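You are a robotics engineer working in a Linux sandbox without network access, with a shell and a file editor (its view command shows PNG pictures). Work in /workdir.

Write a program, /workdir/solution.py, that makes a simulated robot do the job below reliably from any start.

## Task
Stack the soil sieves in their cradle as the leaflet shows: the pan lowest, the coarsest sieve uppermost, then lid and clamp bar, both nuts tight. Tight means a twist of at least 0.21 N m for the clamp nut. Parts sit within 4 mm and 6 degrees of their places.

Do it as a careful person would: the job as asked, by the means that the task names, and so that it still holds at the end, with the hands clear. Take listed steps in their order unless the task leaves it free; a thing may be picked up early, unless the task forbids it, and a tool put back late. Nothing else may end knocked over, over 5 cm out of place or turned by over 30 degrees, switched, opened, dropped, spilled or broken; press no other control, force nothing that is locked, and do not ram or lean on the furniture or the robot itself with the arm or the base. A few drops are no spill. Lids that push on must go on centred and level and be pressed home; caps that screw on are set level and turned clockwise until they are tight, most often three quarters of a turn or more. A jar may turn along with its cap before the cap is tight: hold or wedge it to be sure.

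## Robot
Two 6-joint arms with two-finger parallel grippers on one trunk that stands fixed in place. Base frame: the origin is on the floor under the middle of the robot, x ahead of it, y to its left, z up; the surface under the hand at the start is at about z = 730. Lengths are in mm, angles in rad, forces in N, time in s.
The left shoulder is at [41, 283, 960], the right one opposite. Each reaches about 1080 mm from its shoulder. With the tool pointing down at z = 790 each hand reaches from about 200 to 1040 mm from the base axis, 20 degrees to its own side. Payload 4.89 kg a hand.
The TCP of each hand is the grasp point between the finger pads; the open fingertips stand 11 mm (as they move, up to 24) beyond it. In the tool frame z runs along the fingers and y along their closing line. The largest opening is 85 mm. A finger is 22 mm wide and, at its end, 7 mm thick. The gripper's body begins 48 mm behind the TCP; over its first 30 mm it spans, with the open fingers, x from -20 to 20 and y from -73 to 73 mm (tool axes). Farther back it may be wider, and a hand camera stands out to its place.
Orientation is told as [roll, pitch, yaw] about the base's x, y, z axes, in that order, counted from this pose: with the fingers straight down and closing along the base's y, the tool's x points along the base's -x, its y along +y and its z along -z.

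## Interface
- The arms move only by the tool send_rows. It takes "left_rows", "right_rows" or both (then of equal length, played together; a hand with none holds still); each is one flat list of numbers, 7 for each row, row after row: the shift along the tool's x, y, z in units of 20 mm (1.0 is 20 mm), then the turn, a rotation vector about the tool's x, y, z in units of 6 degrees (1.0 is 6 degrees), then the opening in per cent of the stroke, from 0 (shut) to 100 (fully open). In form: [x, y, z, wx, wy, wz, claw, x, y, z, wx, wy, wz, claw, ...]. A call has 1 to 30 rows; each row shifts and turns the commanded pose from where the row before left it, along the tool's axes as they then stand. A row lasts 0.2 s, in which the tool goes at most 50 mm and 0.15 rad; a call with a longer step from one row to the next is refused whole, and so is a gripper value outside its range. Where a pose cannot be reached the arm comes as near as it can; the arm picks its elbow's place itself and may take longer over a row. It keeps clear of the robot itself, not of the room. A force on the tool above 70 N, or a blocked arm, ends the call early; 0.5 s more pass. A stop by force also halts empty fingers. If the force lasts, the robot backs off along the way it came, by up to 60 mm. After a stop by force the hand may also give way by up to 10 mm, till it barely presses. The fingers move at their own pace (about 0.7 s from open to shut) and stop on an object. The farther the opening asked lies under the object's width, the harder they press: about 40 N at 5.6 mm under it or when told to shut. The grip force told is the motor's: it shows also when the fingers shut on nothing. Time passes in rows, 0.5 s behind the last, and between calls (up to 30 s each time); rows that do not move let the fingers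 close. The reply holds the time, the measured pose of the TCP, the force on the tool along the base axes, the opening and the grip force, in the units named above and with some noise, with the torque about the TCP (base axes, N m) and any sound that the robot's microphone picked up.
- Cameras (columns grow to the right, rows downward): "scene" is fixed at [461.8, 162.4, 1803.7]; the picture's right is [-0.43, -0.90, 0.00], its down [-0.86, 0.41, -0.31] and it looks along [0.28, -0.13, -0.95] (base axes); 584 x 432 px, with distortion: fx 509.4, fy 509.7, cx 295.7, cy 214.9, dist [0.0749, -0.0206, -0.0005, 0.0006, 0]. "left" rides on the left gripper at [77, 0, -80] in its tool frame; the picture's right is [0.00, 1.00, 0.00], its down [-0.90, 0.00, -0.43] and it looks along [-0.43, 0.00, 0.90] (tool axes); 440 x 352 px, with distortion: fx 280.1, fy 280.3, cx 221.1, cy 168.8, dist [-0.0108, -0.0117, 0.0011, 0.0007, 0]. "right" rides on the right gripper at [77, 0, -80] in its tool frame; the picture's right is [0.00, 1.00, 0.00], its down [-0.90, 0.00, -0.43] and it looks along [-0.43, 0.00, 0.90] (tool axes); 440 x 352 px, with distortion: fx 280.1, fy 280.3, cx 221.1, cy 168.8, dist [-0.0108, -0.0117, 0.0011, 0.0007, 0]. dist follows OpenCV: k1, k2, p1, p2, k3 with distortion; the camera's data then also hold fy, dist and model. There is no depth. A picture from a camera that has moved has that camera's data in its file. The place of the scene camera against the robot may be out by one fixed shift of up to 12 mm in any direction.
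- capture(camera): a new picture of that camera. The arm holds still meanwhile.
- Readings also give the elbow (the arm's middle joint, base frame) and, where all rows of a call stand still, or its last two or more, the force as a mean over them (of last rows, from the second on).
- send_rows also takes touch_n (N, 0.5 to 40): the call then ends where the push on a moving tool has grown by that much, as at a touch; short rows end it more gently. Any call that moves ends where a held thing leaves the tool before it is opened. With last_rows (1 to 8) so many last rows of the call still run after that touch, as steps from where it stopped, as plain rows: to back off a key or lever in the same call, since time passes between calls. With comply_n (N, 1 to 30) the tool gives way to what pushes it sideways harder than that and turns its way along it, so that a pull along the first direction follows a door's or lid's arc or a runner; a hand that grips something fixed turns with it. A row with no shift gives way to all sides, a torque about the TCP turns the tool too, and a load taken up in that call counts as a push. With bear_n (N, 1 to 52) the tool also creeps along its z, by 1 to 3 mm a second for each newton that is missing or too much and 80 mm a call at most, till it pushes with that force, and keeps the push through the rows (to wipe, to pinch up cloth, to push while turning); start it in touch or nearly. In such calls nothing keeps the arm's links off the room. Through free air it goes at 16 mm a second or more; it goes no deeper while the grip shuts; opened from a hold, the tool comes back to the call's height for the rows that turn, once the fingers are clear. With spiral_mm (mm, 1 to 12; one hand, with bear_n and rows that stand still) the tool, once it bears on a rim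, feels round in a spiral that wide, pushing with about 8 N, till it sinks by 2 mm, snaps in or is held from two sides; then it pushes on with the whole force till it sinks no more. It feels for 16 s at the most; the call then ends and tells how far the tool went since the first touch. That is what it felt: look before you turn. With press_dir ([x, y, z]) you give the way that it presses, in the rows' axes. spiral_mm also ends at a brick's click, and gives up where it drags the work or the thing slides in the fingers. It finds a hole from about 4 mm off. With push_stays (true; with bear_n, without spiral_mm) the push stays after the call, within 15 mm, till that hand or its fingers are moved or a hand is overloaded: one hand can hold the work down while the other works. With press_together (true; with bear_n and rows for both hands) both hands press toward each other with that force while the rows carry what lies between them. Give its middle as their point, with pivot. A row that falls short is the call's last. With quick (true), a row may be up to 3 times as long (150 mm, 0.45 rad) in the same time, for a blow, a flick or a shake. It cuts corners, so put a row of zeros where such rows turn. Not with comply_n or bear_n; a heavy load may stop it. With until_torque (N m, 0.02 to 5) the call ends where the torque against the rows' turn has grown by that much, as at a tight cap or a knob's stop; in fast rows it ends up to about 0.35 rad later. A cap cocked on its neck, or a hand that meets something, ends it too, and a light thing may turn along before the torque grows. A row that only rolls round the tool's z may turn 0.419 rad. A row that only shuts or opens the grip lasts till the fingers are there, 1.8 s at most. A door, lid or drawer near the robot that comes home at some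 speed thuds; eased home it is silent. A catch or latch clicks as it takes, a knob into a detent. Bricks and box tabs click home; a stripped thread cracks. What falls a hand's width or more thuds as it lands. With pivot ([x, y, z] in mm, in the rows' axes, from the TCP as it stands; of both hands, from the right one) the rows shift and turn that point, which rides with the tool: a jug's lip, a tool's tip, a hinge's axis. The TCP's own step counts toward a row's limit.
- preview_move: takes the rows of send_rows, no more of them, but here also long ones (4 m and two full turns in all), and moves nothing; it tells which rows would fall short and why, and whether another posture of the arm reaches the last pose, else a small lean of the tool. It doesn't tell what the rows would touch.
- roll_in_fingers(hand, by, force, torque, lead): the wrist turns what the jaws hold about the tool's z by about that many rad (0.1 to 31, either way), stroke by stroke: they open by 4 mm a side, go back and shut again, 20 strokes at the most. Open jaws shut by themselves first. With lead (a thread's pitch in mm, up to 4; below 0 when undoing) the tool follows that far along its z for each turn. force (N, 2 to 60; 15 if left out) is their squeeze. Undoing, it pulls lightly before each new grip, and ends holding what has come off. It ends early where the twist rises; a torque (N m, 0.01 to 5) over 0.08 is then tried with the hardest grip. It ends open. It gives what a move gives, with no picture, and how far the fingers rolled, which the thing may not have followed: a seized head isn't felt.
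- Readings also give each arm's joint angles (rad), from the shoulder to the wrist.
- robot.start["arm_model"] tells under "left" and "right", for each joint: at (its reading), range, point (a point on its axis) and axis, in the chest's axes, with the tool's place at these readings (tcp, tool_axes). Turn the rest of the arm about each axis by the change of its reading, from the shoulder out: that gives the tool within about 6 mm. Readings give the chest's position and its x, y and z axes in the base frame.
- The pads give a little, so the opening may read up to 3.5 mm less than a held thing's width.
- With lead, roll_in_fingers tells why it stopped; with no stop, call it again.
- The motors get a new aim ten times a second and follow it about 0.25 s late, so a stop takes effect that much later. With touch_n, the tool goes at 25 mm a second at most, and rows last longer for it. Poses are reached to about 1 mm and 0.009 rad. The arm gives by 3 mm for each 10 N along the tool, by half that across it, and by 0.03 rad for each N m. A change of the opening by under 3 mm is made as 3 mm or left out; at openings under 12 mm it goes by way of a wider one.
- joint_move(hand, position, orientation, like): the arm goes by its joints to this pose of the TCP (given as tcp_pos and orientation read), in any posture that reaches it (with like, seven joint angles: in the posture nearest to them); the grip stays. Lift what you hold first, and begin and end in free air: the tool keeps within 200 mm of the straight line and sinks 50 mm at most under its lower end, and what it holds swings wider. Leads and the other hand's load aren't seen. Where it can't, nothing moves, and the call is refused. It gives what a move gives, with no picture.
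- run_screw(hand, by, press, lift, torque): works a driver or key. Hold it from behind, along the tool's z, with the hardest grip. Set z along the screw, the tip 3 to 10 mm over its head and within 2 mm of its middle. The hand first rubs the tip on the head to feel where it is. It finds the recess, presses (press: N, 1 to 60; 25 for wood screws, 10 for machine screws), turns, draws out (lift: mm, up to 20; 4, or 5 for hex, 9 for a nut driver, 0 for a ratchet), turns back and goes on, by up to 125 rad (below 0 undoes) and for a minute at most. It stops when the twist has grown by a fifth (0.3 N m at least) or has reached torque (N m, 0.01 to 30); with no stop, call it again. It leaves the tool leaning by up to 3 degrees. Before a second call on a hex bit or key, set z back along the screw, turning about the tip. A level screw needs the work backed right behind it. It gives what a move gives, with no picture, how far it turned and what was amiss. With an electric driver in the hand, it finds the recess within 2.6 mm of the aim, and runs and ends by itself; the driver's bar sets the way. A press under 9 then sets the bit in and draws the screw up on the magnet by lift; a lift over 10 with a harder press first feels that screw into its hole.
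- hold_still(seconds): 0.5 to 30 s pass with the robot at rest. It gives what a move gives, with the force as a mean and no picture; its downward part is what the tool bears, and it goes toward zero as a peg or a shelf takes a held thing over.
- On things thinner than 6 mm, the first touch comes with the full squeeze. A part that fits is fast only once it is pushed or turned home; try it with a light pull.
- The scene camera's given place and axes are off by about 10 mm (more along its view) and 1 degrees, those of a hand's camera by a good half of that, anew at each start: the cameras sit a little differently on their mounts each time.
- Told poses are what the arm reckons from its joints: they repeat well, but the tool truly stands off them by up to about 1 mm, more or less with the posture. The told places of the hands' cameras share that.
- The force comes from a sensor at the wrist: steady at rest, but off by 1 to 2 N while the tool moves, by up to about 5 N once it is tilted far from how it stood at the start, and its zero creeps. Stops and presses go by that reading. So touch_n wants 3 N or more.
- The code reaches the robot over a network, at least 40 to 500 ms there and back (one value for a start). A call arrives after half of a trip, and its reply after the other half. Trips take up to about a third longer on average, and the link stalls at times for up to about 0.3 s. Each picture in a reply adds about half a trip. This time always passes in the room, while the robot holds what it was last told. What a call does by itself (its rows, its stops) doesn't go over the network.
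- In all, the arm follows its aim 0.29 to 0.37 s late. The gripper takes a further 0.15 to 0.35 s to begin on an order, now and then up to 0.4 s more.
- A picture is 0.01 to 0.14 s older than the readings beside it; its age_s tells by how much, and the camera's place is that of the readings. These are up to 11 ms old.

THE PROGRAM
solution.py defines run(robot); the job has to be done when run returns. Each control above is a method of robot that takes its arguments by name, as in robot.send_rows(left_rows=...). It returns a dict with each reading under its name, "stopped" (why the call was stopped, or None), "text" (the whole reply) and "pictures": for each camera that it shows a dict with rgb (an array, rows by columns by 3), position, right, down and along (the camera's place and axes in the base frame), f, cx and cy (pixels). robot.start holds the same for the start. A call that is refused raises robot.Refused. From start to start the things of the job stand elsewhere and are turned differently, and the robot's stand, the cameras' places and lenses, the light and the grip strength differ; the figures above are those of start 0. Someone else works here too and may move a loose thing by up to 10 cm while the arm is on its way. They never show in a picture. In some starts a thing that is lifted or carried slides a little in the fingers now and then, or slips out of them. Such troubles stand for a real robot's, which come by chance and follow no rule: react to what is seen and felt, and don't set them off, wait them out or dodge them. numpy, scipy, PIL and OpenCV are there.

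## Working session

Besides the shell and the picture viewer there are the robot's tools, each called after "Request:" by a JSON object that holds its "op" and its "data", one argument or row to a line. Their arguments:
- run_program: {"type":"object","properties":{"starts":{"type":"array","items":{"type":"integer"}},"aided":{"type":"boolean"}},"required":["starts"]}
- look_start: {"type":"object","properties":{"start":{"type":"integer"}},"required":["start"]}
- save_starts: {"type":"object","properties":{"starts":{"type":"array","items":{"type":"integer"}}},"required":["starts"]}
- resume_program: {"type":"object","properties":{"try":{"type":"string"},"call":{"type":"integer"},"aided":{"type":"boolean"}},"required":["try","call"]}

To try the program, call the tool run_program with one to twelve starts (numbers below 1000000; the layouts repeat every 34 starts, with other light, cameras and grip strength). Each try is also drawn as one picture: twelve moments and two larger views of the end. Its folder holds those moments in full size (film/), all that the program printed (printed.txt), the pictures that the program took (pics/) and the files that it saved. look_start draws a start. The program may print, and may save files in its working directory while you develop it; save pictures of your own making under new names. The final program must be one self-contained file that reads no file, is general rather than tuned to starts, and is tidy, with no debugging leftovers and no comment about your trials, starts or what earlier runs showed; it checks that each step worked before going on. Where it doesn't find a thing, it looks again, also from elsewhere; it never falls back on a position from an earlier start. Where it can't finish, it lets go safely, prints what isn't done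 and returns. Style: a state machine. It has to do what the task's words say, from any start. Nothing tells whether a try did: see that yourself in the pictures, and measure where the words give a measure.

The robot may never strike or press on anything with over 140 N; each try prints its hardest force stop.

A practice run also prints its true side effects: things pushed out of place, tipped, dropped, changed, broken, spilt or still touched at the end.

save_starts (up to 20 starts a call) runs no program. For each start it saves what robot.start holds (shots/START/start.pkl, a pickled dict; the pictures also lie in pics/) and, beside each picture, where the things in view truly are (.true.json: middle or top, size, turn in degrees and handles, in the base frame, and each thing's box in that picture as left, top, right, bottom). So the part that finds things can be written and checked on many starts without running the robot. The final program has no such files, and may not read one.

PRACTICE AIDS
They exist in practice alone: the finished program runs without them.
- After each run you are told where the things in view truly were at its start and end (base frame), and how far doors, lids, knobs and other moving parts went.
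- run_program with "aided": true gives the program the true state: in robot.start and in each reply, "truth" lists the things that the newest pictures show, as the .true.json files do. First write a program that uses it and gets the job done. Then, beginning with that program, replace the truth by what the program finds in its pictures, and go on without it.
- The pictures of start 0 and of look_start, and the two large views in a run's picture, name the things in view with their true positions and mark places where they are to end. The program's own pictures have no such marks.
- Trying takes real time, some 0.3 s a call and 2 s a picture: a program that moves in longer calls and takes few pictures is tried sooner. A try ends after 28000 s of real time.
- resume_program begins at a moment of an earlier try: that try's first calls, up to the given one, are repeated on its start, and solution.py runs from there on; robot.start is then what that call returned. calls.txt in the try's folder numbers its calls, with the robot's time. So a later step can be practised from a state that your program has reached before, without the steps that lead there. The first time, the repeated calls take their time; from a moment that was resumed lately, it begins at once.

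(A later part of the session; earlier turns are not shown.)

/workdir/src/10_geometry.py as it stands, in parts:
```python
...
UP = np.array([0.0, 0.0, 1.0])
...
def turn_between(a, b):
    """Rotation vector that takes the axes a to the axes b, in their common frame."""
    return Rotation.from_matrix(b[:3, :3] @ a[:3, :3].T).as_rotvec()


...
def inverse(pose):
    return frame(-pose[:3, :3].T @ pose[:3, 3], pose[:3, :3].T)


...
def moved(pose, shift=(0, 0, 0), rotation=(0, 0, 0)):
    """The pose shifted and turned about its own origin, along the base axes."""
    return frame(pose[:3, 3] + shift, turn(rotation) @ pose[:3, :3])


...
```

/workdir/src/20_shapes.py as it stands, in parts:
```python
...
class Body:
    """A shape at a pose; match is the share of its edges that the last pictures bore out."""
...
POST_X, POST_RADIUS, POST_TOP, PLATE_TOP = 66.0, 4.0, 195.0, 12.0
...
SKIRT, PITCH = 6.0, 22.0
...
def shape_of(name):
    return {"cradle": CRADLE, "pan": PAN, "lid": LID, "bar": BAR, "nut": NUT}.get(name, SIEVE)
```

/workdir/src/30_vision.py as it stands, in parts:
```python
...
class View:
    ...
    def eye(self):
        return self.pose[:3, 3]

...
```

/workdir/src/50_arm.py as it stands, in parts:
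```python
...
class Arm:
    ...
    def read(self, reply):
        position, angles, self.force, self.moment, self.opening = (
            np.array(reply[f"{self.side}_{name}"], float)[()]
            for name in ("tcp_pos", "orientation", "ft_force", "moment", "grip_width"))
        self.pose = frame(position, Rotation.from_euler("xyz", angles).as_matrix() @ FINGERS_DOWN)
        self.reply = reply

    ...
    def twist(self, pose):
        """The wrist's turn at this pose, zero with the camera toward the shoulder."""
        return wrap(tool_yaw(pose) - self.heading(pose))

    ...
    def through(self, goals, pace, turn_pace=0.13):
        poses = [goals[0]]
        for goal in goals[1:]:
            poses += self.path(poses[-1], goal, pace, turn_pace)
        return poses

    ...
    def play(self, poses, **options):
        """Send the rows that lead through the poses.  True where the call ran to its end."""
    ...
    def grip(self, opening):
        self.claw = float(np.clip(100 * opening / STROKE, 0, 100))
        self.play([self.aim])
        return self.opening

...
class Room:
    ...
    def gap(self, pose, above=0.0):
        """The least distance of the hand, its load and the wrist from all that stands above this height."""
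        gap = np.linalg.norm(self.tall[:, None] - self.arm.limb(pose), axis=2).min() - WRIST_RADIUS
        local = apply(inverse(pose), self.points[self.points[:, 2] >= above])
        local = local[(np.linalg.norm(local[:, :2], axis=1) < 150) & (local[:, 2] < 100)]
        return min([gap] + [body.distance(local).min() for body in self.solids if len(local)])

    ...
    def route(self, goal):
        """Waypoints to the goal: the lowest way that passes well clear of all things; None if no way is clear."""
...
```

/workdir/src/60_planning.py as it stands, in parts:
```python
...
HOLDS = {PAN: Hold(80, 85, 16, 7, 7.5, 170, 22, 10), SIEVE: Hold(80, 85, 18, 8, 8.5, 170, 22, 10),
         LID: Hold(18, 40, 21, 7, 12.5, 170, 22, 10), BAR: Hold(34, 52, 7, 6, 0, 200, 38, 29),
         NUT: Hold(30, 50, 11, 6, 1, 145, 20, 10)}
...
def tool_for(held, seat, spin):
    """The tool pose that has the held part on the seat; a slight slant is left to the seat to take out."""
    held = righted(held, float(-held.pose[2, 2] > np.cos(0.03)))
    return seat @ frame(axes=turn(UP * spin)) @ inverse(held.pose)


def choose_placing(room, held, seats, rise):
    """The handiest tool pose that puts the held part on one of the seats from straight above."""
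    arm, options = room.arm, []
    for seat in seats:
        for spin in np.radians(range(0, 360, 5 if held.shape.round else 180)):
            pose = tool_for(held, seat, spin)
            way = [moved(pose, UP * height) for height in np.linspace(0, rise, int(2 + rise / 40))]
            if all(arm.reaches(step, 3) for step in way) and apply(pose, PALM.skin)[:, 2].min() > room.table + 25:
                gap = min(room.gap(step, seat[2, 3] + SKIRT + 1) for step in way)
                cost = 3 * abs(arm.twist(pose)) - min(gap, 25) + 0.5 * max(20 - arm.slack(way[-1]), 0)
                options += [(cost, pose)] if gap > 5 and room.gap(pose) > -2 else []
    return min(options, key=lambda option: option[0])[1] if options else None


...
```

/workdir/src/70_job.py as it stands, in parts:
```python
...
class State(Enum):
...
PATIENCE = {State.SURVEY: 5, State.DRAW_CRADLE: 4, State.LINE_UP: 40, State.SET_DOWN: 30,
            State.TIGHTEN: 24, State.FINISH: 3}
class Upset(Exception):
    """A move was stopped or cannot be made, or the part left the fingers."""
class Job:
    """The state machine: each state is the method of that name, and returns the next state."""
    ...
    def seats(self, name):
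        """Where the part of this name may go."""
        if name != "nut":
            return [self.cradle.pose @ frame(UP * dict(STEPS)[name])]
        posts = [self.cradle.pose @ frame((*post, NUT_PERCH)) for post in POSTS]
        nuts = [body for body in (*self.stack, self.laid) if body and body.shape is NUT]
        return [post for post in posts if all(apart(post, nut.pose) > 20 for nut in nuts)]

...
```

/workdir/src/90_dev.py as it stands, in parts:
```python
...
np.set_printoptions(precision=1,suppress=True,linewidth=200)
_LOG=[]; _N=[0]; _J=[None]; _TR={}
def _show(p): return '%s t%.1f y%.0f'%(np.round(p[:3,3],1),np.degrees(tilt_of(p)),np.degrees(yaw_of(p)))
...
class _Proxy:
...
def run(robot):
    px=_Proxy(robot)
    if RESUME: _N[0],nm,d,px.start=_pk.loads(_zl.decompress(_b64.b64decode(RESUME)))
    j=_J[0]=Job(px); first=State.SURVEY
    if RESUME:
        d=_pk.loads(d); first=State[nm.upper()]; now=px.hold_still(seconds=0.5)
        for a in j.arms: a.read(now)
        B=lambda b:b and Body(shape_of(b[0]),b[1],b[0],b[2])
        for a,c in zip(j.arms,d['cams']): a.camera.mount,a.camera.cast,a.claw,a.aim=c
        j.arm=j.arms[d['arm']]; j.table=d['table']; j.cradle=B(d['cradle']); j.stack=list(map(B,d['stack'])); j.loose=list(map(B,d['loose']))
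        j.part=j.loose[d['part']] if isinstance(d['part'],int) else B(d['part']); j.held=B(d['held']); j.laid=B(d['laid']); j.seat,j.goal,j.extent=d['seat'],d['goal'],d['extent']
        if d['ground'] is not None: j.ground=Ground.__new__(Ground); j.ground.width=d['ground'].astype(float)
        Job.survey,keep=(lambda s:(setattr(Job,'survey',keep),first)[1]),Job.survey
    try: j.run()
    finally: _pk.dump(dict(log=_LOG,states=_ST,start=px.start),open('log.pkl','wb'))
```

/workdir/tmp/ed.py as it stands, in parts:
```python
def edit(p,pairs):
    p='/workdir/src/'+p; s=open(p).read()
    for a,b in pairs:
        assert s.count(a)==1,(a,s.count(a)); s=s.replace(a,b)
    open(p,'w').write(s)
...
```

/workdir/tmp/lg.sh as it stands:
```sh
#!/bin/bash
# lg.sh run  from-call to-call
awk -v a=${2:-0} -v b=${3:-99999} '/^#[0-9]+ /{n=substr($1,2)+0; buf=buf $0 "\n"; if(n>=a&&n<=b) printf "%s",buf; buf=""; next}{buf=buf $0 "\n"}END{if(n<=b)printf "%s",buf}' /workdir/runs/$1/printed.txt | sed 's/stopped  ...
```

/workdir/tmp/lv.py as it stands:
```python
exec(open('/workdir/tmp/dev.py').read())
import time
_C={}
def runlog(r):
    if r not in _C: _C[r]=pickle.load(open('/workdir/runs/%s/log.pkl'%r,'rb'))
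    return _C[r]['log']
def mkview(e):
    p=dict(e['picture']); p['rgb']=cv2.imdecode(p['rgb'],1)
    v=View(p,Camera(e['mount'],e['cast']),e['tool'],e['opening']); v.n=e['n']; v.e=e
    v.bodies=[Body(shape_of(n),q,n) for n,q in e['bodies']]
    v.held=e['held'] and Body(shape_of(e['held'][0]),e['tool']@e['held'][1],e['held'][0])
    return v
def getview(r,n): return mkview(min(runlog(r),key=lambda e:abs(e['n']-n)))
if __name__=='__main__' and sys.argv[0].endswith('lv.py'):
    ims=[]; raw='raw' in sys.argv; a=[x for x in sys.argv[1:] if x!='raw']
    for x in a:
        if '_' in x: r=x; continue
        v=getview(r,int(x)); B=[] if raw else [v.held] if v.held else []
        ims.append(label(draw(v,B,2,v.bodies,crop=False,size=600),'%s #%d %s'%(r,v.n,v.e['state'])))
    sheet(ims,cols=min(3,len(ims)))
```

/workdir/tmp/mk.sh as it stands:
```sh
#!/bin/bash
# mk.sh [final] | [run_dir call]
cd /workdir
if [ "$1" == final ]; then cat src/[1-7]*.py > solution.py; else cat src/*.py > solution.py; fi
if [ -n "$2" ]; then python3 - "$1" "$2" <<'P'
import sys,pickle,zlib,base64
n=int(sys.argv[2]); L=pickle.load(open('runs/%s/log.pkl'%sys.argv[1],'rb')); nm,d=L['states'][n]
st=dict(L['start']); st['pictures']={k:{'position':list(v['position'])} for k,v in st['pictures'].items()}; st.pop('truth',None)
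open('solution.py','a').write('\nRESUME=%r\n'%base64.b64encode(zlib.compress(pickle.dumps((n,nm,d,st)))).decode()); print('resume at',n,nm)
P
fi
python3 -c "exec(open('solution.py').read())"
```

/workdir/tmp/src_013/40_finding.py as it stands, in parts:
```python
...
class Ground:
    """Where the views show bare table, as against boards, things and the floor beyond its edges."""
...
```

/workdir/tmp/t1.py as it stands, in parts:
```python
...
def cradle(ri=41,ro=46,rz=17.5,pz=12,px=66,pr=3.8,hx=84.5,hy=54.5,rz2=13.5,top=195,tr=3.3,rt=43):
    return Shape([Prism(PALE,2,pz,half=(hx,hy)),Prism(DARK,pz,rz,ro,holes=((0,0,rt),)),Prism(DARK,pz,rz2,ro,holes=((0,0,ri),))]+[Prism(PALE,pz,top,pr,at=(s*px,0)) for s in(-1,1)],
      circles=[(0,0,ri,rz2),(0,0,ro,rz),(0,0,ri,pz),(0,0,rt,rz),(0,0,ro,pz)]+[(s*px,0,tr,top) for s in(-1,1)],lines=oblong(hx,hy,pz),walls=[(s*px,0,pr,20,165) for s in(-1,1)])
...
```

```bash
cd /workdir; echo == 15; sed -n 8,42p runs/019_start15/printed.txt | cut -c1-190; echo == 16; sed -n 8,34p runs/019_start16/printed.txt | cut -c1-190; sed -n 132,162p runs/019_start16/printed.txt | cut -c1-190
```

```text
== 15
#113 t202 c0 l choose -> INSPECT ======== pan
      seen pan: [816.8 254.9 737.9] t0.5 y0 m0.74 (2 views)
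#113 t215 c1 l inspect -> GRASP 
      grip [816.7 255.  759.9] t0.5 y0 rel tilt 0 twist 2 slack 155 gap 13
      seen pan: [816.8 254.9 737.9] t0.4 y0 m0.74 (3 views)
      feel_in True off [1.1 0.1 0.7] w80.0
#120 t231 c3 l grasp -> CARRY held [ -0.9   0.2 -22.4] t0.2 y-0 m0.76 w80.0
#129 t241 c0 l carry -> LINE_UP goal [768.1 -81.7 764.4] t0.0 y-17 twist 9 slack 58
      base cradle shift [ 0.1 -0.1  0. ] m0.88
#132 t241 c1 l line_up -> CARRY held [ -3.5   0.4 -32.9] t19.5 y-0 m0.38 w78.5
#133 t241 c0 l carry -> SET_ASIDE 
      ! #134 [768.1 -81.  792. ] F[0.  0.1 0.5] w0.0: stopped in row 1 (left hand): the held thing left the tool
SET_ASIDE: stopped in row 1 (left hand): the held thing left the tool; the commanded pose is now the measured one
#134 t248 c0 l recover -> CHECK 
      seen pan: [768.3 -83.2 742.2] t0.0 y122 m0.80 (3 views)
#136 t268 c2 r check -> CHOOSE cradle [768.1 -82.5 730. ] t0.0 y122 m0.88
#149 t268 c0 r choose -> INSPECT ======== yellow sieve
      seen yellow sieve: [ 650.7 -314.1  738.1] t12.7 y0 m0.91 (2 views)
#149 t280 c1 r inspect -> GRASP 
      grip [ 645.7 -314.2  760.6] t12.7 y0 rel tilt 0 twist 3 slack 389 gap 71
      seen yellow sieve: [ 650.7 -314.   738.1] t13.2 y-0 m0.90 (3 views)
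      feel_in True off [-0.1 -0.1  0.2] w79.5
#155 t295 c3 r grasp -> CARRY held [ -0.1  -0.  -25.4] t0.5 y-1 m0.92 w79.5
#164 t304 c0 r carry -> LINE_UP goal [768.3 -82.4 783.4] t0.0 y-12 twist -28 slack 141
      base pan shift [-0.4  0.2 -0. ] m0.89
#167 t304 c1 r line_up -> SET_DOWN held [ -0.2  -0.  -25.6] t0.4 y-1 m0.92 w79.2
      ! #170 [767.8 -82.5 783.8] F[ 0.7 -0.6  1.5] w79.2: stopped in row 7 (right hand): touch
      height 0.2 off [-0.2  0.5] F[ 0.7 -0.6  1.5]
#168 t312 c0 r set_down -> CHECK 
      seen yellow sieve: [766.9 -80.9 758.6] t0.3 y-12 m0.91 (3 views)
#172 t334 c2 l check -> CHOOSE cradle [767.4 -81.3 730. ] t0.0 y123 m0.89
#185 t334 c0 l choose -> INSPECT ======== blue sieve
      seen blue sieve: [817.2 139.  738.4] t0.2 y-1 m0.89 (2 views)
#185 t347 c1 l inspect -> GRASP 
      grip [817.3 139.  761.4] t0.2 y-16 rel tilt 0 twist -5 slack 118 gap 43
== 16
#116 t189 c0 l choose -> INSPECT ======== pan
      seen pan: [817.2 472.8 737.3] t10.8 y0 m0.77 (2 views)
#118 t233 c1 l inspect -> GRASP 
      grip [817.2 477.  758.9] t10.8 y15 rel tilt 0 twist -3 slack 162 gap 55
      seen pan: [817.3 472.8 737.4] t10.8 y-1 m0.75 (3 views)
      feel_in True off [-0.5  0.4  0.6] w80.1
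#125 t248 c2 l grasp -> CARRY held [  0.6  -0.4 -22.7] t0.4 y-16 m0.76 w80.1
      ! #137 [733.3  61.9 864.6] F[-1.7  0.   0.6] w59.7: stopped in row 5 (left hand): the held thing left the tool
      ~ ['heard: thud']
CARRY: stopped in row 5 (left hand): the held thing left the tool; the commanded pose is now the measured one
#137 t263 c0 l recover -> CHECK 
      seen pan: [732.2  61.5 742.5] t0.2 y81 m0.77 (3 views)
#139 t285 c2 r check -> CHOOSE cradle [732.4  61.6 730. ] t0.0 y81 m0.87
#152 t285 c0 r choose -> INSPECT ======== yellow sieve
      seen yellow sieve: [ 689.6 -204.4  738.3] t0.4 y0 m0.93 (2 views)
#152 t299 c1 r inspect -> GRASP 
      grip [ 689.7 -204.4  761.3] t0.4 y0 rel tilt 0 twist -7 slack 262 gap 51
      seen yellow sieve: [ 689.5 -204.4  738.1] t0.2 y0 m0.92 (3 views)
      feel_in True off [-1.1 -0.3  0.8] w79.5
#159 t316 c3 r grasp -> CARRY held [  1.1   0.1 -24. ] t0.3 y0 m0.94 w79.5
#169 t326 c0 r carry -> LINE_UP goal [731.5  60.9 782. ] t0.0 y31 twist 5 slack 99
      base pan shift [-0.6 -0.6 -0. ] m0.87
#172 t326 c1 r line_up -> SET_DOWN held [  1.1   0.1 -24.1] t0.4 y0 m0.93 w79.5
      ! #175 [730.7  60.2 782.4] F[0.6 0.5 0.7] w79.5: stopped in row 7 (right hand): touch
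      height 0.3 off [ 0.1 -0.1] F[0.6 0.5 0.7]
#173 t334 c0 r set_down -> CHECK 
      seen yellow sieve: [731.1  60.7 758.8] t0.3 y31 m0.92 (3 views)
      feel_in True off [ 0.2 -0.3  0.9] w33.9
#426 t811 c3 l grasp -> CARRY held [ -0.2   0.1 -24.3] t2.7 y0 m0.81 w33.9
#435 t822 c0 l carry -> LINE_UP goal [731.4  59.5 925.2] t2.7 y-99 twist -80 slack 131
      base cradle shift [ 0.1  0.3 -0. ] m0.81
#438 t822 c1 l line_up -> SET_DOWN held [  0.   -0.1 -27.9] t2.7 y-0 m0.69 w33.9
      ! #441 [732.2  59.6 932.1] F[-0.5  0.4  1. ] w33.9: stopped in row 16 (left hand): touch
      ! #442 [732.2  59.6 932.1] F[-1.2  0.3  1.6] w33.9: stopped in row 3 (left hand): touch
      height 3.2 off [0.5 0.1] F[-1.2  0.3  1.6]
#439 t833 c0 l set_down -> LINE_UP 
      base cradle shift [0.4 0.2 0. ] m0.61
#443 t833 c1 l line_up -> SET_DOWN held [  0.1  -0.1 -28.5] t2.7 y-0 m0.73 w33.9
      ! #446 [732.   59.5 945.6] F[-0.7  0.5 -1. ] w33.9: stopped in row 9 (left hand): touch
      ! #447 [732.   59.5 945. ] F[-1.3  1.3 -0.7] w33.9: stopped in row 3 (left hand): touch
      height 15.6 off [ 0.3 -0. ] F[-1.3  1.3 -0.7]
#444 t841 c0 l set_down -> LINE_UP 
      base cradle shift [0.5 0.1 0. ] m0.58
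#448 t841 c1 l line_up -> SET_DOWN held [  0.1  -0.2 -28.3] t2.7 y-0 m0.73 w33.9
      ! #452 [732.1  59.4 955. ] F[ 0.1  0.1 -1.1] w33.9: stopped in row 5 (left hand): touch
      ! #453 [732.1  59.5 947.1] F[-0.3  0.5 -1.6] w33.9: stopped in row 6 (left hand): touch
      ! #454 [732.1  59.6 933.3] F[ 0.8  3.6 -1.1] w33.9: stopped in row 9 (left hand): touch
      height 4.1 off [0.3 0.9] F[ 0.8  3.6 -1.1]
#449 t854 c0 l set_down -> LINE_UP 
      base cradle shift [0.4 0.6 0. ] m0.63
#455 t854 c1 l line_up -> SET_DOWN held [  0.1  -0.1 -30.2] t2.6 y-0 m0.72 w33.9
      ! #458 [732.1  59.8 953.1] F[-0.5  0.5  0.3] w33.9: stopped in row 6 (left hand): touch
      height -0.6 off [-0.2 -0.8] F[-0.4  2.   3.4]
#456 t866 c0 l set_down -> CHECK 
      seen bar: [732.7  60.5 900.7] t0.2 y-99 m0.88 (3 views)
#461 t888 c2 r check -> CHOOSE cradle [732.7  61.8 730. ] t0.0 y81 m0.88
#473 t888 c0 r choose -> INSPECT ======== nut
      seen nut: [ 926.4 -195.4  738.9] t1.4 y0 m0.86 (2 views)
```

```bash
cd /workdir; echo == 12; sed -n 125,145p runs/019_start12/printed.txt | cut -c1-190;  sed -n 158,172p runs/019_start12/printed.txt | cut -c1-190; echo == 18; sed -n 125,178p runs/019_start18/printed.txt | cut -c1-190; echo == 6; sed -n 5,18p runs/019_start6/printed.txt | cut -c1-190;  sed -n 183,205p runs/019_start6/printed.txt | cut -c1-190; echo == 21; sed -n 54,72p runs/019_start21/printed.txt | cut -c1-190
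```

```text
== 12
      seen bar: [956.7 322.5 737.3] t5.0 y25 m0.87 (2 views)
#366 t724 c1 l inspect -> GRASP 
      grip [957.4 322.2 762. ] t1.3 y25 rel tilt 5 twist 23 slack 20 gap 277
      seen bar: [956.7 322.5 737.3] t5.0 y25 m0.86 (3 views)
      feel_in True off [ 0.1  0.  -0.4] w33.9
      ! #381 [957.7 322.3 793.4] F[-0.6 -0.1  0.3] w0.0: stopped in row 5 (left hand): the held thing left the tool
GRASP: stopped in row 5 (left hand): the held thing left the tool; the commanded pose is now the measured one
#381 t746 c0 l recover -> SEARCH 
#383 t760 c10 l search -> CHOOSE nut(915,-218)0.90 nut(915,-424)0.82 bar(957,322)0.84
#393 t760 c0 l choose -> INSPECT ======== bar
      seen bar: [956.5 322.2 737.4] t5.1 y25 m0.88 (2 views)
#393 t782 c1 l inspect -> GRASP 
      grip [957.2 321.9 762.1] t1.3 y25 rel tilt 5 twist 23 slack 20 gap 277
      seen bar: [956.5 322.1 737.4] t5.1 y25 m0.87 (3 views)
      feel_in True off [ 0.  -0.1  0.2] w33.9
#400 t799 c3 l grasp -> CARRY held [ -1.6  -0.4 -24.8] t4.5 y0 m0.77 w33.9
#409 t808 c0 l carry -> LINE_UP goal [743.8 -50.8 925.9] t4.5 y-80 twist -56 slack 82
      base cradle shift [-0.1  0.3  0. ] m0.89
#412 t808 c1 l line_up -> SET_DOWN held [ -1.6  -0.3 -25. ] t4.5 y-0 m0.79 w33.9
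      ! #415 [743.7 -50.4 948.5] F[ 0.1  0.1 -1. ] w33.9: stopped in row 7 (left hand): touch
      ! #416 [743.1 -50.4 926. ] F[ 0.6 -1.1  0.1] w33.9: stopped in row 13 (left hand): touch
      base cradle shift [ 0.2 -0.2  0. ] m0.93
#449 t880 c1 r line_up -> SET_DOWN held [ -0.4  -0.1 -27.4] t1.5 y0 m0.89 w29.6
      ! #452 [ 754.6 -116.   952.4] F[ 0.2 -0.7 -0.8] w29.6: stopped in row 5 (right hand): touch
      ! #453 [ 754.5 -116.2  950.2] F[-0.5  0.  -0.4] w29.6: stopped in row 4 (right hand): touch
      ! #454 [ 754.5 -116.2  950.2] F[-0.5 -0.3 -0.6] w29.6: stopped in row 3 (right hand): touch
      height 2.3 off [-0.5 -0.3] F[-0.5 -0.3 -0.6]
#450 t889 c0 r set_down -> LINE_UP 
      base cradle shift [ 0.6 -0.1  0. ] m0.92
#455 t889 c1 r line_up -> SET_DOWN held [ -0.5  -0.1 -28.6] t3.0 y0 m0.95 w29.6
      ! #459 [ 753.1 -116.4  949.9] F[-0.2  0.6 -0.3] w29.6: stopped in row 7 (right hand): touch
      height 0.8 off [-0.6 -0.1] F[-0.2  0.6 -0.3]
#456 t899 c0 r set_down -> SCREW 
      base nut shift [-0.  -0.2 -0.1] m0.91
      feel_in True off [0.2 0.4 0.3] w29.6
      roll 18.326 7 [754.1, -116.2, 948.2] [0.02, -0.01, 0.02]
== 18
#456 t895 c0 r choose -> INSPECT ======== lid
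      seen lid: [ 692.3 -347.6  738.1] t0.1 y0 m0.79 (2 views)
#456 t909 c1 r inspect -> GRASP 
      grip [ 692.3 -347.6  776.9] t0.1 y0 rel tilt 0 twist 6 slack 292 gap 284
      seen lid: [ 692.3 -347.6  738.1] t0.1 y0 m0.78 (3 views)
      feel_in True off [ 0.3 -0.6 -0.3] w18.0
      ! #471 [ 692.9 -348.3  809.2] F[-0.4 -0.1  0.2] w0.0: stopped in row 5 (right hand): the held thing left the tool
GRASP: stopped in row 5 (right hand): the held thing left the tool; the commanded pose is now the measured one
#471 t929 c0 r recover -> SEARCH 
#473 t942 c5 r search -> CHOOSE bar(975,411)0.87 nut(947,-301)0.92 nut(933,-386)0.90 lid(678,-348)0.76
#481 t942 c0 r choose -> INSPECT ======== lid
      seen lid: [ 680.4 -348.3  736.6] t11.5 y-0 m0.82 (2 views)
#481 t959 c1 r inspect -> GRASP 
      grip [ 672.7 -348.4  774.7] t11.5 y-0 rel tilt 0 twist 6 slack 361 gap 319
      seen lid: [ 680.4 -348.3  736.5] t11.5 y-0 m0.78 (3 views)
      feel_in True off [-0.7  0.3 -0. ] w18.0
#488 t976 c2 r grasp -> CARRY held [  0.7  -0.  -39.3] t0.2 y0 m0.72 w18.0
#497 t986 c0 r carry -> LINE_UP goal [813.4  -1.5 929.3] t0.0 y-13 twist -33 slack 37
      base purple sieve shift [-0.4 -0.   0. ] m0.76
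#500 t986 c1 r line_up -> SET_DOWN held [  0.7   0.2 -40.8] t0.2 y0 m0.76 w17.7
      ! #503 [812.7  -0.8 929.9] F[-1.  -0.2  1.2] w17.7: stopped in row 7 (right hand): touch
      height -0.9 off [-0.  0.] F[-1.  -0.2  1.2]
#501 t995 c0 r set_down -> CHECK 
      seen lid: [813.2  -0.2 889.5] t0.1 y-13 m0.78 (3 views)
#505 t1017 c1 l check -> CHOOSE cradle [814.1  -1.1 730. ] t0.0 y122 m0.90
#517 t1017 c0 l choose -> INSPECT ======== bar
      seen bar: [975.5 409.8 737.9] t5.4 y99 m0.90 (2 views)
#517 t1033 c1 l inspect -> GRASP 
      grip [975.  412.  762.5] t5.4 y99 rel tilt 0 twist 89 slack 16 gap 324
      seen bar: [975.5 409.8 738. ] t5.3 y99 m0.86 (3 views)
      feel_in True off [0.3 0.2 0.2] w33.9
#525 t1053 c3 l grasp -> CARRY held [  0.6  -0.2 -23.7] t4.2 y1 m0.78 w33.9
      ! #535 [956.  408.3 885.9] F[-0.2  1.2  0.3] w0.0: stopped in row 5 (left hand): the held thing left the tool
CARRY: stopped in row 5 (left hand): the held thing left the tool; the commanded pose is now the measured one
#535 t1060 c0 l recover -> SEARCH 
#537 t1075 c11 l search -> CHOOSE nut(947,-301)0.92 nut(933,-386)0.90 bar(960,410)0.94
#547 t1075 c0 l choose -> INSPECT ======== bar
      seen bar: [961.2 409.7 738.1] t5.4 y98 m0.88 (2 views)
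#547 t1099 c1 l inspect -> GRASP 
      grip [960.8 412.  762.7] t5.4 y98 rel tilt 0 twist 89 slack 29 gap 321
      seen bar: [961.3 409.7 738.1] t5.3 y98 m0.84 (3 views)
      feel_in True off [ 0.2  0.4 -0.3] w33.9
#554 t1116 c3 l grasp -> CARRY held [ -0.   -0.2 -23.1] t3.8 y1 m0.76 w33.9
#563 t1126 c0 l carry -> LINE_UP goal [813.1   0.1 924. ] t3.8 y122 twist 141 slack 53
      base cradle shift [-0.9 -0.5  0. ] m0.71
#566 t1126 c1 l line_up -> SET_DOWN held [  0.   -0.2 -23.2] t3.8 y1 m0.77 w33.9
      ! #569 [813.4   0.1 927.6] F[1.4 0.6 0.3] w33.9: stopped in row 16 (left hand): touch
      ! #570 [813.1   0.1 926. ] F[ 0.5  1.2 -1.2] w33.9: stopped in row 4 (left hand): touch
      ! #571 [813.3   0.1 924.6] F[0.7 0.1 0.8] w33.9: stopped in row 3 (left hand): touch
      height 0.4 off [ 0.2 -0. ] F[0.7 0.1 0.8]
#567 t1141 c0 l set_down -> CHECK 
      seen bar: [814.2  -1.8 900.3] t0.3 y122 m0.86 (3 views)
#573 t1163 c2 r check -> CHOOSE cradle [814.3  -1.5 730. ] t0.0 y122 m0.88
#585 t1163 c0 r choose -> INSPECT ======== nut
== 6
      tow ('right', -1, 0, array([-135.2,   36.2,    0. ]))
      ! #72 [732.3 -85.2 791.6] F[ 0.9  1.1 -0.6] w0.0: stopped in row 21 (right hand): the held thing left the tool
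#66 t133 c1 r draw_cradle -> CALIBRATE cradle [801.2 -54.6 730. ] t0.0 y28 m0.90
#75 t187 c5 l calibrate -> CHOOSE cradle [828.3 -54.6 730. ] t0.0 y32 m0.88 mounts [-0.  -0.8 -8.2] [ 5.5  0.5 -8.1]
#114 t187 c0 l choose -> DRAW_CRADLE ======== pan
      tow ('right', -1, 0, array([-60.,   0.,   0.]))
#114 t216 c1 r draw_cradle -> CALIBRATE cradle [774.9 -62.9 730. ] t0.0 y22 m0.88
#126 t271 c5 l calibrate -> CHOOSE cradle [789.2 -61.1 730. ] t0.0 y24 m0.87 mounts [ 0.3 -1.  -8.2] [ 5.4  0.7 -8.1]
#166 t271 c0 l choose -> DRAW_CRADLE ======== pan
      tow ('right', -1, 0, array([-19.3,   5.2,   0. ]))
#166 t297 c1 r draw_cradle -> CALIBRATE cradle [773.8 -60.1 730. ] t0.0 y20 m0.87
#177 t351 c4 l calibrate -> CHOOSE cradle [777.9 -60.  730. ] t0.0 y20 m0.87 mounts [ 0.3 -1.1 -8.5] [ 5.6  0.4 -8.1]
#214 t351 c0 l choose -> INSPECT ======== pan
      seen pan: [804.3 370.7 737.8] t0.3 y0 m0.78 (2 views)
#627 t1189 c1 r inspect -> GRASP 
      grip [ 933.7 -395.8  767.3] t1.1 y-0 rel tilt 0 twist 7 slack 47 gap 254
      seen nut: [ 933.1 -396.   738.2] t1.1 y-0 m0.89 (3 views)
      feel_in True off [-0.4  0.3  0.4] w30.0
#634 t1204 c2 r grasp -> CARRY held [  0.3   0.1 -29.5] t0.1 y-0 m0.91 w30.0
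#644 t1212 c0 r carry -> LINE_UP goal [839.9 -38.1 950. ] t0.0 y15 twist -2 slack 24
      base cradle shift [-0.5 -0.  -0. ] m0.29
#647 t1212 c1 r line_up -> SET_ASIDE held [  0.3  -0.  -29.6] t0.1 y-0 m0.90 w30.0
      ! #653 [779.3  70.  759.7] F[0.5 0.  2.2] w30.0: stopped in row 23 (right hand): touch
      height 0.1 off [-0.4  0.2] F[0.5 0.  2.2]
#648 t1230 c3 r set_aside -> CHECK 
      seen nut: [716.  -83.4 913.7] t1.5 y20 m0.78 (3 views)
#655 t1244 c1 r check -> CHOOSE cradle [778.  -60.5 730. ] t0.0 y20 m0.86
#666 t1244 c0 r choose -> DRAW_CRADLE ======== nut
      tow ('right', -1, 0.4, array([-58. ,  15.5,   0. ]))
#666 t1267 c0 r draw_cradle -> CHECK cradle [727.4 -56.  730. ] t0.0 y11 m0.86
      seen nut: [664.3 -67.2 913. ] t2.0 y8 m0.77 (3 views)
#675 t1288 c1 l check -> CHOOSE cradle [730.  -57.6 730. ] t0.0 y8 m0.82
#688 t1288 c0 l choose -> INSPECT ======== nut
      seen nut: [778.6  70.5 729.9] t1.9 y35 m0.88 (2 views)
#688 t1303 c1 l inspect -> GRASP 
      grip [779.5  70.7 759. ] t1.9 y-10 rel tilt 0 twist 6 slack 121 gap 21
      seen nut: [778.7  70.5 729.9] t1.5 y35 m0.88 (3 views)
== 21
      seen red sieve: [ 857.6 -442.5  738.2] t0.3 y-0 m0.90 (2 views)
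#229 t385 c1 r inspect -> GRASP 
      grip [ 857.7 -442.5  761.3] t0.3 y-15 rel tilt 0 twist -4 slack 128 gap 56
      seen red sieve: [ 857.7 -442.4  738.1] t0.2 y-0 m0.91 (3 views)
      feel_in True off [ 0.2 -0.5  0.7] w80.1
#236 t398 c2 r grasp -> CARRY held [ -0.2   0.1 -23.7] t0.2 y15 m0.93 w80.1
#245 t398 c0 r carry -> SET_ASIDE 
      ! #250 [ 854.9 -350.3  762. ] F[-0.1 -0.3  0.3] w80.1: stopped in row 20 (right hand): touch
      ! #251 [ 855.  -350.3  762. ] F[ 0.3 -0.4  1.4] w80.1: stopped in row 4 (right hand): touch
      height 8.3 off [-0.2 -0.3] F[ 0.3 -0.4  1.4]
#245 t415 c3 r set_aside -> CHECK 
      seen blue sieve: [816.  -11.7 780.9] t0.3 y4 m0.85 (3 views)
#253 t428 c1 r check -> CHOOSE cradle [816.9 -11.4 730. ] t0.0 y124 m0.87
#264 t428 c0 r choose -> INSPECT ======== red sieve
      seen red sieve: [ 854.8 -350.1  738.3] t0.4 y40 m0.92 (2 views)
#264 t440 c1 r inspect -> GRASP 
      grip [ 855.  -350.2  761.3] t0.4 y-5 rel tilt 0 twist -0 slack 128 gap 13
      seen red sieve: [ 854.9 -350.3  738.2] t0.0 y40 m0.91 (3 views)
      feel_in True off [0.5 0.2 0.3] w78.8
```

```bash
cd /workdir; cat tmp/dev.py; cat tmp/ed.py; python3 tmp/lv.py 019_start6 647 644 019_start15 132 ; cat > tmp/st.py <<'E'
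exec(open('/workdir/tmp/lv.py').read().split("if __name__")[0])
class FakeRobot:
    class Refused(Exception): pass
    def __init__(s,start): s.start=start
def jobat(r,n):
    runlog(r); L=_C[r]; nm,d=L['states'][n]; d=pickle.loads(d)
    j=Job(FakeRobot(L['start'])); B=lambda b:b and Body(shape_of(b[0]),b[1],b[0],b[2])
    for a,c in zip(j.arms,d['cams']): a.camera.mount,a.camera.cast,a.claw,a.aim=c; a.pose=a.aim
    j.arm=j.arms[d['arm']]; j.table=d['table']; j.cradle=B(d['cradle']); j.stack=list(map(B,d['stack'])); j.loose=list(map(B,d['loose']))
    j.part=j.loose[d['part']] if isinstance(d['part'],int) else B(d['part']); j.held=B(d['held']); j.laid=B(d['laid']); j.seat,j.goal,j.extent=d['seat'],d['goal'],d['extent']
    if d['ground'] is not None: j.ground=Ground.__new__(Ground); j.ground.width=d['ground'].astype(float)
    if j.held: j.arm.opening=HOLDS[j.held.shape].width
    return j,nm
E
cat > tmp/c14.py <<'E'
exec(open('/workdir/tmp/st.py').read())
j,nm=jobat('019_start21',245); print(nm,j.held.name,j.held.pose, j.cradle.pose)
room=j.room(85); seat=j.seats(j.held.name)[0]; rise=j.table+POST_TOP+15-seat[2,3]; arm=j.arm
for spin in np.radians(range(0,360,15)):
    pose=tool_for(j.held,seat,spin); way=[moved(pose,UP*h) for h in np.linspace(0,rise,int(2+rise/40))]
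    print(int(np.degrees(spin)),'twist %.0f slack %.1f gap %.1f gap0 %.1f'%(np.degrees(arm.twist(pose)),min(map(arm.slack,way)),min(room.gap(s,seat[2,3]+SKIRT+1) for s in way),room.gap(pose)))
E
python3 tmp/c14.py
```

```text
import pickle,glob,sys,json
for f in sorted(glob.glob('/workdir/src/[0-7]*.py')): exec(compile(open(f).read(),f,'exec'),globals())
np.set_printoptions(precision=3,suppress=True,linewidth=160)
CAM_IN_TOOL=None
def loadpic(f):
    r=pickle.load(open(f,'rb')); (c,p),=r['pictures'].items(); return c,p,r
def told_mount(start,h):
    p=start[h] if h in start else start['pictures'][h]
    cam=frame(p['position'],Rotation.from_matrix(np.column_stack([p[k] for k in('right','down','along')])).as_matrix())
    tool=frame(start[h+'_tcp_pos'],Rotation.from_euler('xyz',start[h+'_orientation']).as_matrix()@FINGERS_DOWN)
    return inverse(tool)@cam
def oldview(f,mounts,start,opening=85):
    c,p,r=loadpic(f)
    v=View(p,mounts[c],np.eye(4),opening)
    v.tool=v.told@inverse(told_mount(start,c)); v.screens=[Body(fingers_shape(opening),v.tool)]
    return v
def draw(view,bodies,sc=3,others=(),crop=True,gam=0.7,pad=20,size=None):
    img=np.clip(view.rgb/255,0,1)**gam*255
    img=cv2.resize(img.astype(np.uint8)[:,:,::-1],None,fx=sc,fy=sc,interpolation=cv2.INTER_CUBIC).copy()
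    P=[]
    for b in bodies:
        o=Outline(view,b,others,3)
        if not o.count: continue
        off,pl=o.matches(1.5); P.append(o.pixels)
        for q,n,d,w in zip(o.pixels,o.normals,off,pl):
            a=((q+.5)*sc-.5); 
            good=w>0.3 and abs(d)<1
            cv2.circle(img,tuple(np.round(a*16).astype(int)),20,(0,255,0) if good else (0,0,255),-1,cv2.LINE_AA,4)
    if crop and P:
        P=np.vstack(P); lo=np.maximum(P.min(0)-pad,0).astype(int)*sc; hi=(P.max(0)+pad).astype(int)*sc
        img=img[lo[1]:hi[1],lo[0]:hi[0]]
    img=cv2.rotate(img,cv2.ROTATE_180)
    if size: 
        k=size/max(img.shape[:2]); img=cv2.resize(img,None,fx=k,fy=k,interpolation=cv2.INTER_AREA if k<1 else cv2.INTER_CUBIC)
    return img
def label(img,t):
    img=img.copy()
    for k,l in enumerate(str(t).split('\n')): cv2.putText(img,l,(3,13+14*k),0,0.45,(0,0,0),3);cv2.putText(img,l,(3,13+14*k),0,0.45,(0,255,255),1)
    return img
def sheet(ims,out='/workdir/tmp/a.png',cols=3):
    h=max(i.shape[0] for i in ims); w=max(i.shape[1] for i in ims)
    M=np.zeros((-(-len(ims)//cols)*h,cols*w,3),np.uint8)
    for k,i in enumerate(ims): M[k//cols*h:k//cols*h+i.shape[0],k%cols*w:k%cols*w+i.shape[1]]=i
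    cv2.imwrite(out,M)
def show(p): return '%s tilt %.1f yaw %.1f'%(np.round(p[:3,3],2),np.degrees(tilt_of(p)),np.degrees(yaw_of(p)))
def shape_fit(make,params,sig,sets,reaches=(3,2,2),verbose=True,mounts=None):
    """sets: list of [pose, views, freedom, paint]; fits params and poses (and mounts) jointly"""
    names=list(sig); params=dict(params); p0=dict(params); starts=[s[0].copy() for s in sets]
    V=[v for s in sets for v in s[1]]; M=list(mounts or [])
    for reach in reaches:
        rows=[];mis=[];wts=[];a0=len(names)+6*len(sets);a1=a0+6*len(M);n=a1+6*len(V)
        sh=make(**params); alts=[make(**{**params,k:params[k]+1e-4}) for k in names]; vi=-1
        for j,(pose,views,fr,paint) in enumerate(sets):
            for v in views:
                vi+=1
                o=Outline(v,Body(sh,pose,paint),(),reach+1)
                if not o.count: continue
                off,pl=o.matches(reach*.7)
                e=apply(inverse(pose),v.eye); P,_=sh.edges(e)
                idx=[np.argmin(np.abs(P-q).sum(1)) for q in o.points]
                r=np.zeros((o.count,n))
                for k,a in enumerate(alts):
                    Q=a.edges(e)[0]
                    if Q.shape==P.shape: r[:,k]=np.sum(((Q-P)[idx]/1e-4)@pose[:3,:3].T*o.across,1)
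                w=apply(pose,o.points)
                r[:,len(names)+6*j:len(names)+6*j+6]=np.hstack([o.across,np.cross(w-pose[:3,3],o.across)])
                ax=v.pose[:3,:3]; cj=-np.hstack([o.across@ax,np.cross(w-v.eye,o.across)@ax])
                for k,m in enumerate(M):
                    if m is v.camera.mount: r[:,a0+6*k:a0+6*k+6]=cj
                r[:,a1+6*vi:a1+6*vi+6]=cj
                rows.append(r*o.scale[:,None]);mis.append(off);wts.append(pl)
        A=np.vstack(rows);m=np.concatenate(mis);w=np.concatenate(wts)
        sp=np.r_[[sig[k] for k in names],np.concatenate([s[2] for s in sets]),np.tile(MOUNT_ERROR,len(M)),np.tile(SWAY_ERROR,len(V))]
        dr=np.r_[[params[k]-p0[k] for k in names],np.concatenate([np.r_[s[0][:3,3]-a[:3,3],turn_between(a,s[0])] for s,a in zip(sets,starts)]+[np.r_[e[:3,3],turn_between(np.eye(4),e)] for e in M+[v.sway for v in V]])]
        st=np.zeros(n)
        for width in np.geomspace(reach*.7,.6,5):
            t=w/(1+((m-A@st)/width)**2)**2
            H=A.T@(A*t[:,None])+np.diag(sp**-2.)
            st=np.linalg.solve(H,A.T@(m*t)-dr/sp**2)
        for k,nm in enumerate(names): params[nm]+=st[k]
        for j,s in enumerate(sets): d=st[len(names)+6*j:][:6]; s[0]=moved(s[0],d[:3],d[3:])
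        for e,d in zip(M+[v.sway for v in V],st[a0:].reshape(-1,6)): e[:]=e@frame(d[:3],turn(d[3:]))
    sd=np.sqrt(np.diag(np.linalg.inv(H)))
    if verbose:
        print(', '.join('%s=%.2f(%.2f)'%(k,params[k],sd[i]) for i,k in enumerate(names)))
        for s in sets: print('   ',show(s[0]),'match %.2f'%rate(Body(make(**params),s[0],s[3]),s[1]))
        for e in M: print('    mount',e[:3,3],turn_between(np.eye(4),e)*1000)
    return params
def edit(p,pairs):
    p='/workdir/src/'+p; s=open(p).read()
    for a,b in pairs:
        assert s.count(a)==1,(a,s.count(a)); s=s.replace(a,b)
    open(p,'w').write(s)
def between(p,a,b,new):
    p='/workdir/src/'+p; s=open(p).read(); i=s.index(a); j=s.index(b,i+1) if b else len(s)
    open(p,'w').write(s[:i]+new+s[j:])
set_aside red sieve [[-0.966  0.258  0.003  0.22 ]
 [ 0.258  0.966 -0.     0.105]
 [-0.003  0.001 -1.    23.738]
 [ 0.     0.     0.     1.   ]] [[ -0.558  -0.83    0.    816.939]
 [  0.83   -0.558   0.    -11.17 ]
 [ -0.      0.      1.    730.   ]
 [  0.      0.      0.      1.   ]]
0 twist 90 slack 28.0 gap -8.7 gap0 -8.7
14 twist 105 slack 28.0 gap -21.9 gap0 -21.9
29 twist 120 slack 28.1 gap -8.4 gap0 -8.4
45 twist 135 slack 28.1 gap 4.6 gap0 4.6
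59 twist 150 slack 28.2 gap 4.6 gap0 4.6
75 twist 165 slack 28.2 gap 4.7 gap0 4.7
90 twist 180 slack 28.3 gap -8.2 gap0 -8.2
105 twist -165 slack 28.3 gap -15.4 gap0 -15.4
119 twist -150 slack 28.3 gap -7.8 gap0 -7.8
135 twist -135 slack 28.3 gap 4.7 gap0 4.7
150 twist -120 slack 28.3 gap 4.7 gap0 4.7
165 twist -105 slack 28.3 gap 4.6 gap0 4.6
180 twist -90 slack 28.2 gap -9.1 gap0 -9.1
195 twist -75 slack 28.2 gap -21.8 gap0 -21.8
210 twist -60 slack 28.1 gap -8.8 gap0 -8.8
225 twist -45 slack 28.0 gap 4.6 gap0 4.6
239 twist -30 slack 28.0 gap 4.6 gap0 4.6
255 twist -15 slack 27.9 gap 4.7 gap0 4.7
270 twist -0 slack 27.9 gap -7.8 gap0 -7.8
285 twist 15 slack 27.9 gap -15.6 gap0 -15.6
300 twist 30 slack 27.9 gap -8.1 gap0 -8.1
315 twist 45 slack 27.9 gap 4.7 gap0 4.7
330 twist 60 slack 27.9 gap 4.6 gap0 4.6
345 twist 75 slack 27.9 gap 4.6 gap0 4.6Traceback (most recent call last):
  File "/workdir/tmp/lv.py", line 18, in <module>
    v=getview(r,int(x)); B=[] if raw else [v.held] if v.held else []
  File "/workdir/tmp/lv.py", line 13, in getview
    def getview(r,n): return mkview(min(runlog(r),key=lambda e:abs(e['n']-n)))
                                        ~~~~~~^^^
  File "/workdir/tmp/lv.py", line 5, in runlog
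    if r not in _C: _C[r]=pickle.load(open('/workdir/runs/%s/log.pkl'%r,'rb'))
                                      ~~~~^^^^^^^^^^^^^^^^^^^^^^^^^^^^^^^^^^^
FileNotFoundError: [Errno 2] No such file or directory: '/workdir/runs/019_start6/log.pkl'
```

View /workdir/tmp/a.png

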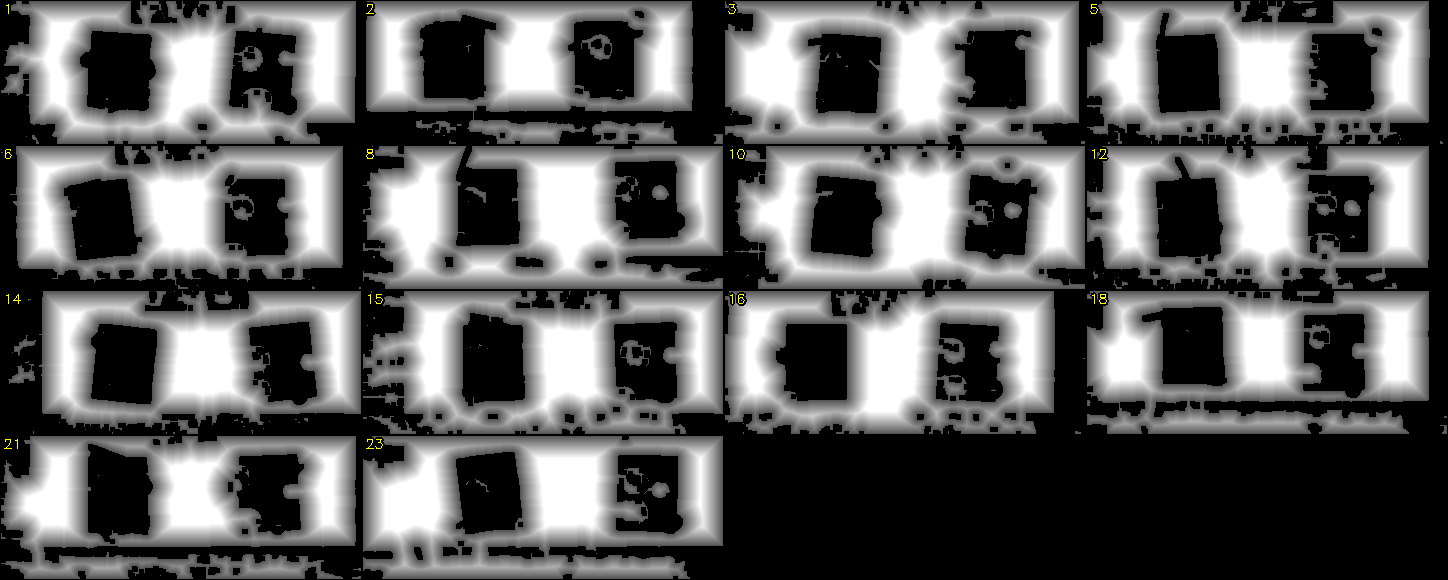

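```bash
cd /workdir; python3 - <<'E'
exec(open('/workdir/tmp/ed.py').read())
edit('60_planning.py',[("seat[2, 3] + SKIRT + 1)","seat[2, 3] + SKIRT + 4)")])
edit('90_dev.py',[("_LOG=[]; _N=[0]","""_print=print; _OUT=[None]
def print(*a):
    s=' '.join(map(str,a))
    if _OUT[0]: _OUT[0].write(s+'\\n'); _OUT[0].flush()
    if s[:1] not in '# ': _print(('#%d '%_N[0]+s.replace('; the commanded pose is now the measured one',''))[:110])
_LOG=[]; _N=[0]"""),("    px=_Proxy(robot)\n","    px=_Proxy(robot); _OUT[0]=open('log.txt','w')\n")])
E
sed -i 's#/printed.txt#/log.txt#' tmp/lg.sh
cat > src/95_exp.py <<'E'

_dropped=Counter(); _travel=Job.travel
def _t(j,goal):
    a=j.arm
    if _TR['state']=='carry' and j.held and _dropped[len(j.stack)]<1:
        _dropped[len(j.stack)]+=1
        rng=np.random.default_rng(int(abs(a.pose[:3,3].sum())*100))
        P=a.through([a.aim,*j.room().route(goal)],25); k=int(rng.uniform(0.25,0.95)*(len(P)-3))
        if k>12: a.play(P[1:k-10]); P=P[k-11:]; k=11
        P=P[:k+4]; rows=[]
        for i,(b,c) in enumerate(zip(P,P[1:])):
            s=inverse(b)@c; rows+=[*s[:3,3]/20,*turn_between(np.eye(4),s)/np.radians(6),a.claw if i<k-4 else min(100,(HOLDS[j.held.shape].width+8)/.85)]
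        a.read(j.robot.send_rows(**{a.side+'_rows':[float(v) for v in rows]})); a.aim=P[-1]; a.grip(0)
        q=(P[k]@j.held.pose)[:3,3]
        raise Upset('DROP %s at %s, cradle %s'%(j.held.name,np.round(q-(0,0,730)),np.round(j.cradle.pose[:2,3])))
    return _travel(j,goal)
Job.travel=_t
PATIENCE[State.SURVEY]=2; PATIENCE[State.SEARCH]=4; PATIENCE[State.SET_ASIDE]=3
E
tmp/mk.sh
```

```text
(no output)
```

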